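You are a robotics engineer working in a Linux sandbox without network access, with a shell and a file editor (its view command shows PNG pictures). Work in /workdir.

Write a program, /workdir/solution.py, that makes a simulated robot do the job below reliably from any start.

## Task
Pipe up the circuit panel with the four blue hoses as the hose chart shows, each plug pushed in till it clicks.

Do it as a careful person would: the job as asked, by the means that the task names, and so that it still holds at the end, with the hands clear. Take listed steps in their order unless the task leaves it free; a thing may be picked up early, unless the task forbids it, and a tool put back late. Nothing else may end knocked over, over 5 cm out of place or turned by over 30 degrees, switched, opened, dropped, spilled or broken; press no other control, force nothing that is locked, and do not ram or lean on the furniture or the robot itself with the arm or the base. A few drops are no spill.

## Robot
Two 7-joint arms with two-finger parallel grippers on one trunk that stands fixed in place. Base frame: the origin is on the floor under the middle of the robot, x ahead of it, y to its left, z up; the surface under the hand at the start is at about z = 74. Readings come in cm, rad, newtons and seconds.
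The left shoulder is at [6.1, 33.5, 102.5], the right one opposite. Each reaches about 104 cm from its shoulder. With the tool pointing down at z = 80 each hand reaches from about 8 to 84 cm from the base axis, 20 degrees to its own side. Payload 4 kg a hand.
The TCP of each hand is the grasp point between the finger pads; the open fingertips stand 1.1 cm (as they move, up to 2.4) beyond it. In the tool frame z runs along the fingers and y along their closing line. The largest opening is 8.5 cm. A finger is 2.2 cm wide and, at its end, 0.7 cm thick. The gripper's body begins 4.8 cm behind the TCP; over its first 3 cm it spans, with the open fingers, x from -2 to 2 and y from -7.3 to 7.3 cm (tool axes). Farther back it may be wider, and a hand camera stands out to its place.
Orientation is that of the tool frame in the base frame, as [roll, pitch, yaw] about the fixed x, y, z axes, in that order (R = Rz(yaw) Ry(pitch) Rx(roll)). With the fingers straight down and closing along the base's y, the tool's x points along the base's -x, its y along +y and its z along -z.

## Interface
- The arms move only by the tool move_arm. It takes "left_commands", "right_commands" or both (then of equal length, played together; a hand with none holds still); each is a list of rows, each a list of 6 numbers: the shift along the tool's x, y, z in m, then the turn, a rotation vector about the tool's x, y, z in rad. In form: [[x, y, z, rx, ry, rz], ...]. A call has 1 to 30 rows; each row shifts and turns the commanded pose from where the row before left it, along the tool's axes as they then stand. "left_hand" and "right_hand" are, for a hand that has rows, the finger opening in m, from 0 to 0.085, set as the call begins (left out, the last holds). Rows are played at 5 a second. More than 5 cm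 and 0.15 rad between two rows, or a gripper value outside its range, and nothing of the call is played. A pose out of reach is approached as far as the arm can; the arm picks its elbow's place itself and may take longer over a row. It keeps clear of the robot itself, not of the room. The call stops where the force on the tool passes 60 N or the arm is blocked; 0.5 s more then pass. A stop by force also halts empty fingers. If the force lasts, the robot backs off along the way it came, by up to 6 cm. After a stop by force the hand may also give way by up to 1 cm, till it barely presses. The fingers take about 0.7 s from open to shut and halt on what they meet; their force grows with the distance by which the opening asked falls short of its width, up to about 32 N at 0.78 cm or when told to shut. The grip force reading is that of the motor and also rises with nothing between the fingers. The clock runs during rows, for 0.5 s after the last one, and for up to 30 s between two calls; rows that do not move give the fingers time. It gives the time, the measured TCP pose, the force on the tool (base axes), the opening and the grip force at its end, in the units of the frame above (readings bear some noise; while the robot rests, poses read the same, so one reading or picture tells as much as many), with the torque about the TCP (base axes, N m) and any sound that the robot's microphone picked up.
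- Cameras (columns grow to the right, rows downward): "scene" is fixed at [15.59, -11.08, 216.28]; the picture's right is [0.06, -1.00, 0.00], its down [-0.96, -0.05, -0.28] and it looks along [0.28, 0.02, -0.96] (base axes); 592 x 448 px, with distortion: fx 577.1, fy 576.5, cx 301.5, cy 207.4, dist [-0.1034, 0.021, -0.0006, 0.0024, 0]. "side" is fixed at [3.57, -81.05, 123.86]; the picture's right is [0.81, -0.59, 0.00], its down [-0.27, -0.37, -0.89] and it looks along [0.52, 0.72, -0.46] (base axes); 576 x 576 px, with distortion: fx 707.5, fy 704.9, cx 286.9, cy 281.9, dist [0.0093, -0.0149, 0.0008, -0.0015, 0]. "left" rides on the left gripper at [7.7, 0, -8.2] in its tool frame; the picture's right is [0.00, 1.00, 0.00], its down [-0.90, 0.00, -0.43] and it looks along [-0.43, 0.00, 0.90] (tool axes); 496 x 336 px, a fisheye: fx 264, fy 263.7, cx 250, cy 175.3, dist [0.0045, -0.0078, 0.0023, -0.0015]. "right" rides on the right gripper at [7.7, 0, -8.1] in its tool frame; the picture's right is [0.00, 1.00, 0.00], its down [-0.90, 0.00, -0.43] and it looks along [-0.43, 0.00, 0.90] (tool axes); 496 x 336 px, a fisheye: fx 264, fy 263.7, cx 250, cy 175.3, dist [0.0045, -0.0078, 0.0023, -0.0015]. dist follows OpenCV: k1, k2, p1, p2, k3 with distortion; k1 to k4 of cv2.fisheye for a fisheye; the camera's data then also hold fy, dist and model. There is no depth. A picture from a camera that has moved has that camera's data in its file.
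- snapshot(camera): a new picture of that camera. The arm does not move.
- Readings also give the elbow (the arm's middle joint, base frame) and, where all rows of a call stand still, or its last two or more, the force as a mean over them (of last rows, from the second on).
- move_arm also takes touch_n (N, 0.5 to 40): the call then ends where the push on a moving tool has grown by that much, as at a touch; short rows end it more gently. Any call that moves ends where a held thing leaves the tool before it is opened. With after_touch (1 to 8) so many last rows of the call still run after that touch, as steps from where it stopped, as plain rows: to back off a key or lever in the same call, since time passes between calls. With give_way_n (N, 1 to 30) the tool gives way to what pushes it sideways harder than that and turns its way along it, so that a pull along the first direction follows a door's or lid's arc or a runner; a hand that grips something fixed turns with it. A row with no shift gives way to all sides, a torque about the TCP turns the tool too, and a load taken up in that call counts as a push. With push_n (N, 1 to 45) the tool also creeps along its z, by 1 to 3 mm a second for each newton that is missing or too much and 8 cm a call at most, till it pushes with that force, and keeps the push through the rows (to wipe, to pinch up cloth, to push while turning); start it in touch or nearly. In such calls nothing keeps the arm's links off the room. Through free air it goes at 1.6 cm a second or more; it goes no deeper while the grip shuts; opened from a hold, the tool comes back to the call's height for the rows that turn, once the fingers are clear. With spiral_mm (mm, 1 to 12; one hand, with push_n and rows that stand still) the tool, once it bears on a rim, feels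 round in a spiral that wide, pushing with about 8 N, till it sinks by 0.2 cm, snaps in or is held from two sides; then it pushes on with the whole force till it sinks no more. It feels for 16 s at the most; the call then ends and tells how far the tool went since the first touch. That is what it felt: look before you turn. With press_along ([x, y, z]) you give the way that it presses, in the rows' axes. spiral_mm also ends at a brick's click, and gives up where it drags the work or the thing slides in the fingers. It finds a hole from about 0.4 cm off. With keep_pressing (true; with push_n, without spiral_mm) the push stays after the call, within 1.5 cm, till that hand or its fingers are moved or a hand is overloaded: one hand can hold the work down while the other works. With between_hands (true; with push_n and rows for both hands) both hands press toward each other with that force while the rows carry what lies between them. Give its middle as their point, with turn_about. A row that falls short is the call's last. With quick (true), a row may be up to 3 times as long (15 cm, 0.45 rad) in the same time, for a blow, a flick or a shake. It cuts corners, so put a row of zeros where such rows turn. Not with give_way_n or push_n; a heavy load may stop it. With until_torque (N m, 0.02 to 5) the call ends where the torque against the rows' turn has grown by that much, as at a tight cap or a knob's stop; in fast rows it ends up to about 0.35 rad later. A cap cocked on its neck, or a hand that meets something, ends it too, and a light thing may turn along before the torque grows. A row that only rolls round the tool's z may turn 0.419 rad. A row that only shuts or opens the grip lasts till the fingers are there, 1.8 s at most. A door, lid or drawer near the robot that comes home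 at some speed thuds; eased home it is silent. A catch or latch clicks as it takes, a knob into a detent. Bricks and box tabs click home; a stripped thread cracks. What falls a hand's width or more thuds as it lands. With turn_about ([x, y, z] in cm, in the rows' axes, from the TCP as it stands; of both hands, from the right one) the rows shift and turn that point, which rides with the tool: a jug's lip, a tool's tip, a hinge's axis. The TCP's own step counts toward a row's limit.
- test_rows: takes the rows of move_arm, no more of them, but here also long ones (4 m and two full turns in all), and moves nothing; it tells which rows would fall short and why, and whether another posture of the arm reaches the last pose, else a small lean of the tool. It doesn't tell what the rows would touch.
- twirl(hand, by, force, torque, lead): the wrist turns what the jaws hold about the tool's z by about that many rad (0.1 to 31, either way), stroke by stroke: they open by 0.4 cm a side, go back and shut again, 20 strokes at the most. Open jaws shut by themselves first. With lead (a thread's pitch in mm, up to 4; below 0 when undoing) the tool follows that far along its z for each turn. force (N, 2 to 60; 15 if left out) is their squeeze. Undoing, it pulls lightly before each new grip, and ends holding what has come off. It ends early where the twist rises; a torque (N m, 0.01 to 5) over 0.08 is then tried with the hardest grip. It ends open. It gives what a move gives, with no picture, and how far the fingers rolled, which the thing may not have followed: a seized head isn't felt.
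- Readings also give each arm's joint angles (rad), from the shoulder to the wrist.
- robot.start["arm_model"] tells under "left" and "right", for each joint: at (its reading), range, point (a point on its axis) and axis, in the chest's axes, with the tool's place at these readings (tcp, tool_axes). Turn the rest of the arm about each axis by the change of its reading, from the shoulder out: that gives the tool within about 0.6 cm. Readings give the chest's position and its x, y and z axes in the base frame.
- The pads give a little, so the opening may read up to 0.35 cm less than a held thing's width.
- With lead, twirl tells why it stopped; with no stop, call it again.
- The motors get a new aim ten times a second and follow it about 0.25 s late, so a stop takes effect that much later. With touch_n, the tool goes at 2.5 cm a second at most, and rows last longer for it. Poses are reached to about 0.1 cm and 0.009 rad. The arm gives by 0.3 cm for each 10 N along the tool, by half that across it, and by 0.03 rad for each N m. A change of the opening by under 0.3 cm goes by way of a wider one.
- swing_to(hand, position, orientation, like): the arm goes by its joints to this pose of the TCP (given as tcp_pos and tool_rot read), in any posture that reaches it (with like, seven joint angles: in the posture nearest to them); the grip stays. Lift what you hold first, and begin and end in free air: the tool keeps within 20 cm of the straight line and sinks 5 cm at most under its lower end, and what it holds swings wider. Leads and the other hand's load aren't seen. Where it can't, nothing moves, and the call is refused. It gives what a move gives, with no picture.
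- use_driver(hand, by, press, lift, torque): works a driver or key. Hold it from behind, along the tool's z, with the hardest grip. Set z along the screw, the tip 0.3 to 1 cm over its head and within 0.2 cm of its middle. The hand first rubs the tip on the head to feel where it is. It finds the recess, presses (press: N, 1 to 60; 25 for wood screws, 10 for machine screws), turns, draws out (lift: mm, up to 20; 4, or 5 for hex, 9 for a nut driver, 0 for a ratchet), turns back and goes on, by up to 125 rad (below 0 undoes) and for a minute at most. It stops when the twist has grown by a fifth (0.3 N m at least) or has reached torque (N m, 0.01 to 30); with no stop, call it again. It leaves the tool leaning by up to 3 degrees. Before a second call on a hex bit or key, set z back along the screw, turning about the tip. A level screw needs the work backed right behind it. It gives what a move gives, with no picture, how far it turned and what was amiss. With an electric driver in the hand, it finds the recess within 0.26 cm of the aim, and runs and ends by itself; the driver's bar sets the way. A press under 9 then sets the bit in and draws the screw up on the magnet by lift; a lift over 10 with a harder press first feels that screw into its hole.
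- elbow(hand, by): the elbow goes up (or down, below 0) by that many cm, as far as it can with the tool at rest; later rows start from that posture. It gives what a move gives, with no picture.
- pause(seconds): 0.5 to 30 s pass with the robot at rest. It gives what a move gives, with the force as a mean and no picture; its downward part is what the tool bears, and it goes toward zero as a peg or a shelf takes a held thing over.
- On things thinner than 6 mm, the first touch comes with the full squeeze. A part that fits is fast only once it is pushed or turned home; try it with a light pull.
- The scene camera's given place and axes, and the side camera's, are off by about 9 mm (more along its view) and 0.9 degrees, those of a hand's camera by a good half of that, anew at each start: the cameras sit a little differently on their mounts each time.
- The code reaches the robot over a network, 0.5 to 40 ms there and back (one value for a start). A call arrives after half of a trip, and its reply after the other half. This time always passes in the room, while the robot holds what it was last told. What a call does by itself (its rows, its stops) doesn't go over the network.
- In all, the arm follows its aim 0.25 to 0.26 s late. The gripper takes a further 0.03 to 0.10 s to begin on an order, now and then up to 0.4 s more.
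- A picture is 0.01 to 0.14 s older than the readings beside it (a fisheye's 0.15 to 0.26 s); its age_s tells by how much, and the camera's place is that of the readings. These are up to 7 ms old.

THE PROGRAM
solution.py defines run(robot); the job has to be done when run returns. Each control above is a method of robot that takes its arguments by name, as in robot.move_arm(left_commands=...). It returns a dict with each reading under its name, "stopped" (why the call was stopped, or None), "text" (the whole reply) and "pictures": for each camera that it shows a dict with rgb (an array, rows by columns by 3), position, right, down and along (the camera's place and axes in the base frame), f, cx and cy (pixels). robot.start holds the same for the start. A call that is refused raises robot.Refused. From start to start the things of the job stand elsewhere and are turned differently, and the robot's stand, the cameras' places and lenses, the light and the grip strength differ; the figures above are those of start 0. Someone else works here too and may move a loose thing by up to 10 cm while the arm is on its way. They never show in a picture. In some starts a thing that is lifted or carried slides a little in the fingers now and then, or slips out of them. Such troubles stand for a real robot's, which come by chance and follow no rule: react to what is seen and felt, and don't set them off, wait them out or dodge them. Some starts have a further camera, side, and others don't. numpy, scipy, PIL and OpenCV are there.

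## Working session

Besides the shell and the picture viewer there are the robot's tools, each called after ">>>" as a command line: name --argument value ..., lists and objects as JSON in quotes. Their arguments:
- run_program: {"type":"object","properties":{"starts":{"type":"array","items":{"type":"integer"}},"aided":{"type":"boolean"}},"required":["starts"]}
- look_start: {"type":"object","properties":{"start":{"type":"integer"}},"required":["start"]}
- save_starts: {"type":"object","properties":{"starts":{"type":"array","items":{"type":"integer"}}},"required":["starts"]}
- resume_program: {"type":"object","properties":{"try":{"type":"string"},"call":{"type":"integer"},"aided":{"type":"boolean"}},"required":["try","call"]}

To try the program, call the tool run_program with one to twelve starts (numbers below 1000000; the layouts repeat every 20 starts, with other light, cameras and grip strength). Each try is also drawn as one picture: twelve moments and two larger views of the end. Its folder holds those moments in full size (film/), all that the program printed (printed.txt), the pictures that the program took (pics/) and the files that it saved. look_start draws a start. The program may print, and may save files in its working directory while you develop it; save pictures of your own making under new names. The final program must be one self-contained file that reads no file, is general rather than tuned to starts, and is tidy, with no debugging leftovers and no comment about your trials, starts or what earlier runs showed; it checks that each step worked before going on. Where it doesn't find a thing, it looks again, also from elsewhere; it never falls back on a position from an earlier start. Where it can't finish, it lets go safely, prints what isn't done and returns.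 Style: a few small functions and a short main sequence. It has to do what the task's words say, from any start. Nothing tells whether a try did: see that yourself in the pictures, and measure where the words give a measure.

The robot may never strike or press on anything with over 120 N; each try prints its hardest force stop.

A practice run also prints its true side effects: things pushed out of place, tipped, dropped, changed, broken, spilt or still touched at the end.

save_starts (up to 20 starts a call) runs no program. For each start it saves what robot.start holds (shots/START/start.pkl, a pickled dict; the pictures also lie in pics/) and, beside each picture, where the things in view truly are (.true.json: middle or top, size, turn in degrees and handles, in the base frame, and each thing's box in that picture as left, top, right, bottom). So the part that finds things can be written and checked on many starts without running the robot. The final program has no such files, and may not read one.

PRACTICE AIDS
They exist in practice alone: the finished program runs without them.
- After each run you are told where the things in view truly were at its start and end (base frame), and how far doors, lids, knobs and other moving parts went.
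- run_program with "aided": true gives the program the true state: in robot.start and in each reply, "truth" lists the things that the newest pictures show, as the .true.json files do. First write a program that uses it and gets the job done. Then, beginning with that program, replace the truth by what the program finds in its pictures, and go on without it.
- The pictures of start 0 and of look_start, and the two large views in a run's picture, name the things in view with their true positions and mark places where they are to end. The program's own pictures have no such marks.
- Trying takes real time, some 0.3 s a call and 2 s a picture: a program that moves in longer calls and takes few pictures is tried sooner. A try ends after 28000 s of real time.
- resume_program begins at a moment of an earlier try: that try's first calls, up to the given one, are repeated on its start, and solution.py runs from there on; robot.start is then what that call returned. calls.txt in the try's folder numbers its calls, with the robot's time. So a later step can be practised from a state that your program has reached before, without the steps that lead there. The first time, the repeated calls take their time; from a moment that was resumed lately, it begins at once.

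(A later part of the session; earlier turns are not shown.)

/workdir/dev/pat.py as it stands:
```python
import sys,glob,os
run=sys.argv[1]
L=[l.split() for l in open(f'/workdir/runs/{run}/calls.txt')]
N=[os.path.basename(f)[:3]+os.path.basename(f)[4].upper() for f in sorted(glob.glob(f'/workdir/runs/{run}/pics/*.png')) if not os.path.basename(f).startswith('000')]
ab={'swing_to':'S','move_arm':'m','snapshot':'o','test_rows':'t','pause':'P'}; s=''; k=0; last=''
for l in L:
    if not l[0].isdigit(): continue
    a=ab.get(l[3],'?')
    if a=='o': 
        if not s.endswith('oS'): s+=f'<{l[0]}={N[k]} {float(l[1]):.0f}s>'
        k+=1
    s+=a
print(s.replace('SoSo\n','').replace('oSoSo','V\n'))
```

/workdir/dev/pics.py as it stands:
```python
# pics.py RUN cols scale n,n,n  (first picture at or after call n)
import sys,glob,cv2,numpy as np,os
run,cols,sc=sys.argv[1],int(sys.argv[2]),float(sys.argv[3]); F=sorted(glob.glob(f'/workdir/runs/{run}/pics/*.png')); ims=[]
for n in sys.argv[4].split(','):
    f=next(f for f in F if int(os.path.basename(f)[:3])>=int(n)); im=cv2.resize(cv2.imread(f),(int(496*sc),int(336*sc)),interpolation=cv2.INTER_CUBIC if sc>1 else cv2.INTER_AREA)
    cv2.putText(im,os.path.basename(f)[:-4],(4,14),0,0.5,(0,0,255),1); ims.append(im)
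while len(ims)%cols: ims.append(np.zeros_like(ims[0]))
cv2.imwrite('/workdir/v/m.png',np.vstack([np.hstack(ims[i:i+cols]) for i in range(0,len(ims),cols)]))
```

```bash
cd /workdir && sed -n 1005,1165p solution.py && sed -n 1275,1403p solution.py && python dev/pics.py 044_start145 3 0.85 192,346,366,373,393,414,422,429,441
```

```text
def carry(hand, path):
    check(hand.go(*path, rest=1) and holds_plug(hand), "the plug was lost or caught on the way")


def true_grip(hand, grip):
    """How the plug really sits in the fingers, from the rims of its collar and its body; as taken if the hose hides them."""
    view, (p, R) = hand.look(), hand.pose()
    trials = grid(np.arange(-1, 1, 0.025), np.radians(np.arange(-20, 35))).reshape(-1, 2, 1, 1)
    across = np.array([0.0, 1.0, 0.0])
    normal = np.cross(grip.tip_way, across)
    middle, tilt = grip.middle + trials[:, 0] * normal, trials[:, 1]
    way, out = np.cos(tilt) * grip.tip_way + np.sin(tilt) * normal, np.cos(tilt) * normal - np.sin(tilt) * grip.tip_way
    angles = np.radians([-40, -30, -15, 15, 30, 40])[:, None]
    arc = np.cos(angles) * out + np.sin(angles) * across
    red, blue = chroma(view.rgb, 25)
    collar, black = np.clip((blue - red) / 0.6, 0, 1), View(view.picture).maps[..., 0]

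    def mean(image, along, radius, gap=0.0):
        return view.sample(image, p + (middle + along * way + radius * arc + gap * out) @ R.T).mean(1)

    score = (mean(collar, -1.45, 0.52, -0.1) - mean(collar, -1.45, 0.52, 0.1)
             + mean(black, 1.3, 0.53, -0.1) - mean(black, 1.3, 0.53, 0.1) + mean(black, 0, 0.6)) / 3
    score -= trials[:, :, 0, 0] ** 2 @ [0.15, 0.4]
    offset, tilt = np.average(trials[:, :, 0, 0], 0, np.maximum(score - score.max() + 0.04, 0))
    return Grip(grip.slant - np.degrees(tilt), grip.middle + offset * normal) if score.max() > 0.53 else grip


def wipe_port(hand, pose):
    """Strokes outward with the plug's tip just over a port, to push aside a hose that lies on it."""
    p, R = backed(pose, 0, 1.2)
    hand.go((p, R), step=0.5, touch_n=3)
    for yaw in (0, 180, 90, 270):
        hand.go((p + np.r_[1.8 * heading(yaw), 0], R), (p, R), step=0.5, touch_n=4)


def seating_pose(hand, obstacles, grip, goal):
    """The pose that seats a held plug, turned about the port as far as need be for the hand to fit."""
    for yaw in (0, 15, -15, 30, -30, 45, -45):
        turned = goal + [0, 0, 0, yaw, 0]
        pose = grip.pose(turned)
        if obstacles.fits(grip, turned) and hand.can_go([backed(pose, 0, 3), pose]):
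            return pose
    raise Trouble("the plug has turned too far in the fingers")


def clicked(hand):
    return any("snap" in sound for sound in hand.heard)


def in_bore(hand):
    """Whether the held plug resists a light pull to the side."""
    p, R = hand.pose()
    return not hand.go((p - np.r_[0.5 * unit(R[:2, 2]), 0], R), step=0.06, rest=1, touch_n=3)


def push_anew(hand, pose):
    """Takes a fresh grip on a plug that has slid in the fingers in its bore and pushes briskly; returns whether it clicked."""
    hand.rest(width=OPENING)
    hand.go(backed(pose, 0, 0.6), step=0.4, rest=1, touch_n=5)
    hand.rest(width=0)
    check(holds_plug(hand), "the plug did not stay in the bore")
    hand.go(backed(pose, 0, -1.2), step=0.46, rest=2, touch_n=18)
    return clicked(hand)


def push_home(hand, grip, pose):
    """Feels for the bore and pushes the plug in; returns whether it clicked."""
    hand.heard.clear()
    hand.rest(2, push_n=20, spiral_mm=6, press_along=grip.tip_way.tolist())
    sank = hand.reply["stopped"]
    if sank and not clicked(hand) and in_bore(hand):
        return any(push_anew(hand, pose) for _ in range(3))
    return clicked(hand)


def plug_in(job, move, port):
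    """Sets the held plug straight over its port, pushes it in until it clicks, and lets go."""
    hand, grip = move.hand, move.grip
    job.tried.append(move.goal)
    job.unclicked.add(port)
    for attempt in range(3):
        carry(hand, [backed(grip.pose(move.goal), 0, 3.7)])
        grip = true_grip(hand, move.grip)
        pose = seating_pose(hand, job.obstacles(), grip, move.goal)
        check(hand.go(backed(pose, 0, 3), backed(pose, 0, 1.6), step=0.7, rest=1, touch_n=10), "the way to the port is barred")
        if attempt:
            wipe_port(hand, pose)
        if push_home(hand, grip, pose):
            job.seated.add(port)
            return withdraw(hand, job.obstacles())
        hand.go(backed(hand.pose(), 0, 2), step=0.7)
    raise Trouble("the plug does not click")


def hook_on(hand):
    """The corner of the hand on which a taut hose has caught, and the way it pulls."""
    hand.pause(1)
    force, moment = (hand.read(what) @ hand.pose()[1] for what in ("ft_force", "moment"))
    return HOOKS[np.linalg.norm(np.cross(HOOKS, force) - 100 * moment, axis=1).argmin()], unit(hand.read("ft_force"))


def shedding_paths(hand, foot):
    """Paths that slacken a caught loop and draw the hook out of it sideways; a hook on top is rolled toward the loop first."""
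    (hook, pull), (p, R) = hook_on(hand), hand.pose()
    side, taut = unit(hook * [1, 1, 0]), p + R @ hook - foot
    reach = np.linalg.norm(taut) - 3.5
    for roll in sorted((0, 70, -70, 110, -110), key=lambda roll: abs(roll) / 70 + (UP - pull) @ R @ turn("z", roll) @ side):
        rolled = R @ turn("z", roll)
        away = unit(unit(taut) - 1.3 * rolled @ side)
        height = max(reach * away[2], TABLE_Z + 14.5 + rolled[2] @ hook - foot[2])
        slack = foot + np.r_[np.sqrt(max(reach ** 2 - height ** 2, 25)) * unit(away[:2]), height] - rolled @ hook
        yield [(slack, rolled), (slack + 6 * away + 12 * UP, rolled)]


def withdraw(hand, obstacles):
    """Leaves a seated plug so gently that its hose cannot pull it out, and sheds the hose if it has caught on the hand."""
    pose, (grip, anchor) = hand.pose(), hand.load
    foot, path = (grip.place(*pose)[:3] + anchor[:3]) / 2 + PLUG_TAIL * UP, leaving_path(pose, 6)
    hand.rest(width=OPENING)
    hand.load = None
    hand.go(backed(pose, 2.3, 0.3), step=0.5, touch_n=6)
    for _ in range(4):
        if hand.go(*path, step=0.3, touch_n=3):
            return
        if not hand.reply["stopped"]:
            path = [backed(hand.pose(), -3, 14)]
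        elif shed := next((shed for shed in shedding_paths(hand, foot) if obstacles.clear(*shed[0]) and hand.can_go(shed)), None):
            hand.go(shed[0], step=1, touch_n=4)
            path = shed[1:]
    hand.go(*path, step=1)


def let_go(hand, width=OPENING):
    hand.rest(width=width)
    hand.load = None
    hand.go(*leaving_path(hand.pose(), 0), step=2.5)


def lower_and_let_go(hand):
    hand.go(backed(hand.pose(), 0, TABLE_Z + 3 - hand.pose()[0][2]), step=0.5, touch_n=4)
    let_go(hand)


def put_down(move):
    """Follows a move's path and sets the load down at its goal; if it is held up, it is set down where it is."""
    hand, pose = move.hand, move.grip.pose(move.goal)
    if hand.go(*move.path, backed(pose, 0, 1.5), touch_n=4):
        hand.go(pose, step=0.45, touch_n=5)
        let_go(hand, width=4.2)
    else:
        lower_and_let_go(hand)


# ---------------------------------------------------------------- choosing the next move

EASY = 3.0  # the most that may speak against taking a plug as it lies
TABLE_EDGE = -14  # in panel axes; a plug that dangles from a hand should come down before it


def plug_first_end(job, pair, ends, lifts):
    """Lifts a free hose, lays its lower end ready on the table and plugs the upper one in."""
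    lift = begin(job, lifts)
    hand = lift.hand
    take(job, lift, end_of(lift, ends))
    carry(hand, lift.path)
    options = plan_laying(job, hand, lift.grip, pair)
    lay = begin(job, [move for move, _, _ in options])
    _, port, job.focus = next(option for option in options if option[0] is lay)
    hand.load = lay.grip, job.focus
    hand.pause(5)  # till the hose hangs still
    carry(hand, lay.path[1:])
    plug_in(job, lay, port)


def plug_second_end(job, end, moves):
    move = begin(job, moves)
    take(job, move, end)
    carry(move.hand, move.path)
    plug_in(job, move, job.partner(end.port))


def replug(job, port):
    """Takes a plug that stands in its port without having clicked, and plugs it in anew."""
    course = whole_course([(view, hose_evidence(view, job.panel)) for view in job.views], job.panel, seat(job.panel, port))
    move = begin(job, plan_replugging(job, port, course))
    hand, (_, near, taking) = move.hand, approach_path(move.grip, move.plug)
    check(hand.go(near, width=OPENING) and hand.go(taking, step=0.5, touch_n=4), "the way to the plug is barred")
    hand.rest(width=0)
    check(holds_plug(hand), "the fingers missed")
    hand.load = move.grip, course[-1]
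    plug_in(job, move, port)


def lay_out(job, ends):
    move = begin(job, best_of(plan_lay_out(job, end) for end in ends))
    end = end_of(move, ends)
    take(job, move, end)
    job.focus = move.goal
    job.tried.append(move.goal)
    put_down(move)


def free_hand(job, hand):
    """Lays down what the hand still holds, and brings it up from the table."""
    if hand.load and (holds_plug(hand) or holds_hose(hand)):
        move = next((move for move in plan_putting_back(job, hand) if hand.can_go(poses_of(move)[0])), None)
        if move:
            put_down(move)
        else:
            lower_and_let_go(hand)
    elif hand.pose()[0][2] < CARRY_Z + 5:
        let_go(hand)
    elif hand.load:
        hand.rest(width=OPENING)
    else:
        return
    hand.load, job.focus = None, hand.pose()[0]


def advance(job, pair):
    """Does the next step toward joining a pair of ports, or turns the focus to where a hose may be."""
    if job.seated & set(pair):
        ends = [end for end in job.ends if end.port in pair]
    else:
        ends = [end for end in job.ends if end.port is None and abs(end.plug[1] - job.focus[1]) < 32]
    if job.unclicked & set(pair):
        replug(job, min(job.unclicked & set(pair)))
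    elif not ends:
        job.focus = on_panel(job.panel, (0, 31 * ((job.attempts[pair] - 1) % 3 - 1), 0))
    elif ends[0].plug is None and np.linalg.norm(ends[0].course[0, :2] - job.focus[:2]) > 10:
        job.focus = ends[0].course[0]
    elif ends[0].port and (moves := plan_second_plug(job, job.obstacles(ends[0]), ends[0].plug, ends[0].port)):
        plug_second_end(job, ends[0], moves)
    elif not ends[0].port and (moves := best_of(plan_lifting(job.near_hand(), job.obstacles(end), end.plug, end.course) for end in ends)):
        plug_first_end(job, pair, ends, moves)
    else:
        lay_out(job, ends)


def open_pair(job):
    """The pair to work on and its side: right before left, inner before outer, and one that gives trouble last; or None."""
    outer_right, inner_right, inner_left, outer_left = sorted(job.pairs, key=lambda pair: sum(PORTS[port][1] for port in pair))
    order = (inner_right, -1), (outer_right, -1), (inner_left, 1), (outer_left, 1)
    return min(((pair, side) for pair, side in order if set(pair) - job.seated),
               key=lambda entry: job.attempts[entry[0]] // 14, default=(None, 0))


def connect_all(job):
    """Joins the pairs step by step, looking afresh before each step and once more at the end."""
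    pair = None
    for _ in range(40):
        before, (pair, side) = pair, open_pair(job)
        if pair != before:
            job.focus = on_panel(job.panel, (0, 31 * side, 0))
        try:
            job.survey()
            if open_pair(job)[0] != pair:
                continue
            if pair is None:
                return
            job.attempts[pair] += 1
            advance(job, pair)
        except (Trouble, job.robot.Refused) as trouble:
            for hand in job.hands:
                free_hand(job, hand)


def report(job):
    for pair in job.pairs:
        empty = [port for port in pair if port not in job.seated]
        print(" to ".join(pair), f"is NOT done: no plug home in {' and '.join(empty)}." if empty else "is done.")
    if not job.pairs:
        print("No hose is plugged in.")


def run(robot):
    job = Job(robot)
    try:
        job.find_panel()
        for hand in job.hands:
            job.measure_panel(hand)
        job.read_chart(job.hands[1])
        connect_all(job)
    except (Trouble, robot.Refused) as trouble:
        print(f"Stopped: {trouble}.")
    for hand in job.hands:
        park(hand)
    report(job)
```

View /workdir/v/m.png

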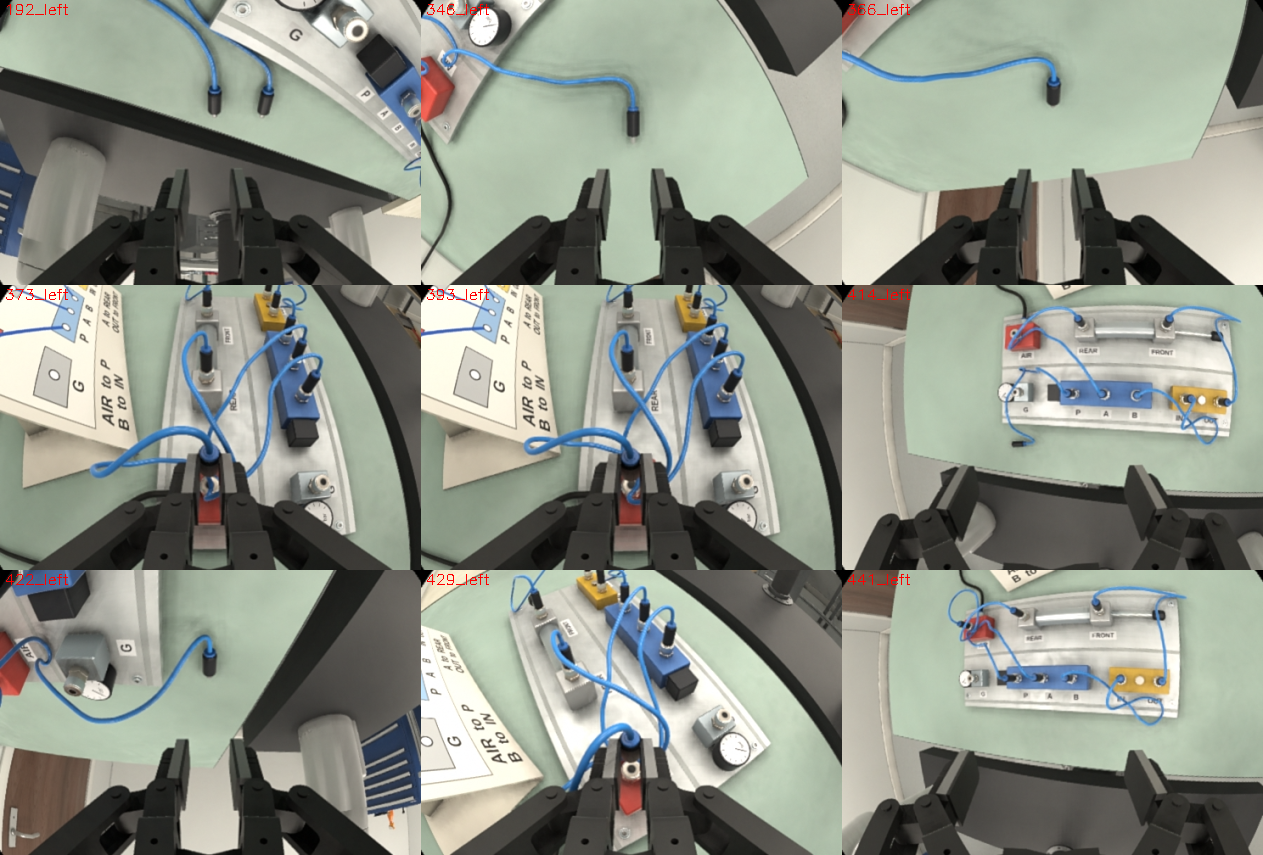

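```bash
cd /workdir && for s in 140 141 142 143 144 146 147 148 149 112 93; do echo "== $s"; python dev/pat.py 044_start$s | sed -E 's/<[^>]*>//g' | tail -n +4 | tr '\n' ' '; echo; done; cmp solution.py runs/044_start149/solution.py && echo "same as tried"; python -m py_compile solution.py && echo compiles
```

```text
== 140
mSV StmommmmmStPmmotmmmmmmmmSV StmommmmmmotmmmmmmmmSV StmommmmmmmSV StmommmmmStPmmotmmmmmmmmSV StmommmmmmotmmmmmmmSmSV StmommmmmStPmmotmmmmmmmmmmmmmmmmmotmmmmmmmmmmmmmSV StmommmmmmotmmmmmmmmSV StmommmmmStPmmotmmmmmmmmSV StmommmmmmotmmmmmmmSmSV SS 
== 141
mSV StmommmmmStPmmotmmmmmmmmSV StmmmmmmmmmmSV StmommmmmmotmmmmmmmmSV StmommmmmmmmSV StmommmmmStPmmotmmmmmmmmSV StmommmmmmotmmmmmmmSmSV StmommmmmStPmmotmmmmmmmmSV StmommmmmmotmmmmotmmmmmmmmmmmmmSV StmommmmmSStPmmotmmmmmmmmSV SStmommmmmmotmmmmmmmmSV SS 
== 142
mSV StmommmmmStPmmotmmmmmmmmSV StmommmmmmotmmmmmmmmSV StmommmmmStPmmotmmmmmmmmSV StmommmmmmotmmmmmmmSmSV StmommmmmStPmmotmmmmmmmmSV StmommmmmmotmmmmmmmmSV StmommmmmStPmmotmmmmmmmmSV StmommmmmmotmmmmmmmmSV SS 
== 143
mSV StmommmmmStPmmotmmmmmmmmSV StmommmmmmotmmmmmmmmSV StmommmmmStPmmotmmmmmmmmSV StmommmmmmotmmmmmmmSmSV StmommmmmStPmmotmmmmmmmmSV StmommmmmmotmmmmmmmmSV StmommmmmStPmmotmmmmmmmmSV StmommmmmmotmmmmmmmSmSV SS 
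== 144
mSV StmommmmmStPmmotmmmmmmmmSV StmommmmmmotmmmmmmmmSV StmommmmmStPmmotmmmmmmmmSV StmommmmmmotmmmmmmmSmSV StmommmmmStPmmotmmmmmmmmSV StmmmmmmmmmmSV StmommmmmmotmmmmmmmmSV StmommmmmStPmmotmmmmmmmmSV StmommmmmmotmmmmmmmmSV SS 
== 146
mSV StmommmmmStPmmotmmmmmmmmSV StmommmmmmotmmmmmmmmSV StmommmmmStPmmotmmmmmmmmSV StmommmmmmotmmmmmmmSmSV StmommmmmStPmmotmmmmmmmmSV StmommmmmmotmmmmmmmmSV StmommmmmStPmmotmmmmmmmmSV StmommmmmmotmmmmmmmmSV SS 
== 147
mSV StmommmmmStPmmotmmmmmmmmSV StmommmmmmmmmSV StmommmmmmotmmmmmmmmSV StmommmmmStPmmotmmmmmmmmSV StmommmmmmotmmmmmmmSmSV StmommmmmStPmmotmmmmmmmmSV StmommmmmmotmmmmmmmmSV StmommmmmStPmmotmmmmmmmmSV StmommmmmmotmmmmmmmmSV SS 
== 148
mSV StmommmmmStPmmotmmmmmmmmSV StmommmmmmotmmmmmmmmSV StmommmmmStPmmotmmmmmmmmSV StmommmmmmotmmmmmmmSmSV StmommmmmStPmmotmmmmmmmmSV StmommmmmmotmmmmmmmmSV StmommmmmStPmmotmmmmmmmmSV StmommmmmmotmmmmmmmmSV SS 
== 149
mSV StmommmmmStPmmotmmmmmmmmSV StmommmmmmotmmmmmmmmSV StmommmmmStPmmotmmmmmmmmSV StmommmmmmotmmmmmmmSmSV StmommmmmStPmmotmmmmmmmmSV StmmmmmmmmmmSV StmommmmmmotmmmmmmmmSV StmommmmmStPmmotmmmmmmmmSV StmommmmmmotmmmmmmmmSV SS 
== 112
mSV StmommmmmStPmmotmmmmmmmmSV StmommmmmmotmmmmmmmmSV StmommmmmStPmmotmmmmmmmmSV SStmommmmmmotmmmmmmmmSV StmommmmmStPmmotmmmmmmmmSV StmommmmmmotmmmmmmmmSV StmommmmmStPmmotmmmmmmmmSV StmommmmmmotmmmmmmPtmmmmSV SS 
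== 93
mSV StmommmmmStPmmotmmmmmmmmmmmmmSV StmommmmmmotmmmmmmmmSV StmommmmmStPmmotmmmmmmmmSV StmommmmmmotmmmmmmmSmSV StmommmmmStPmmotmmmmmmmmSV StmommmmmmotmmmmmmmmSV StmommmmmStPmmotmmmmmmmmSV StmommmmmmotmmmmmmmmSV SS 
same as tried
compiles
```

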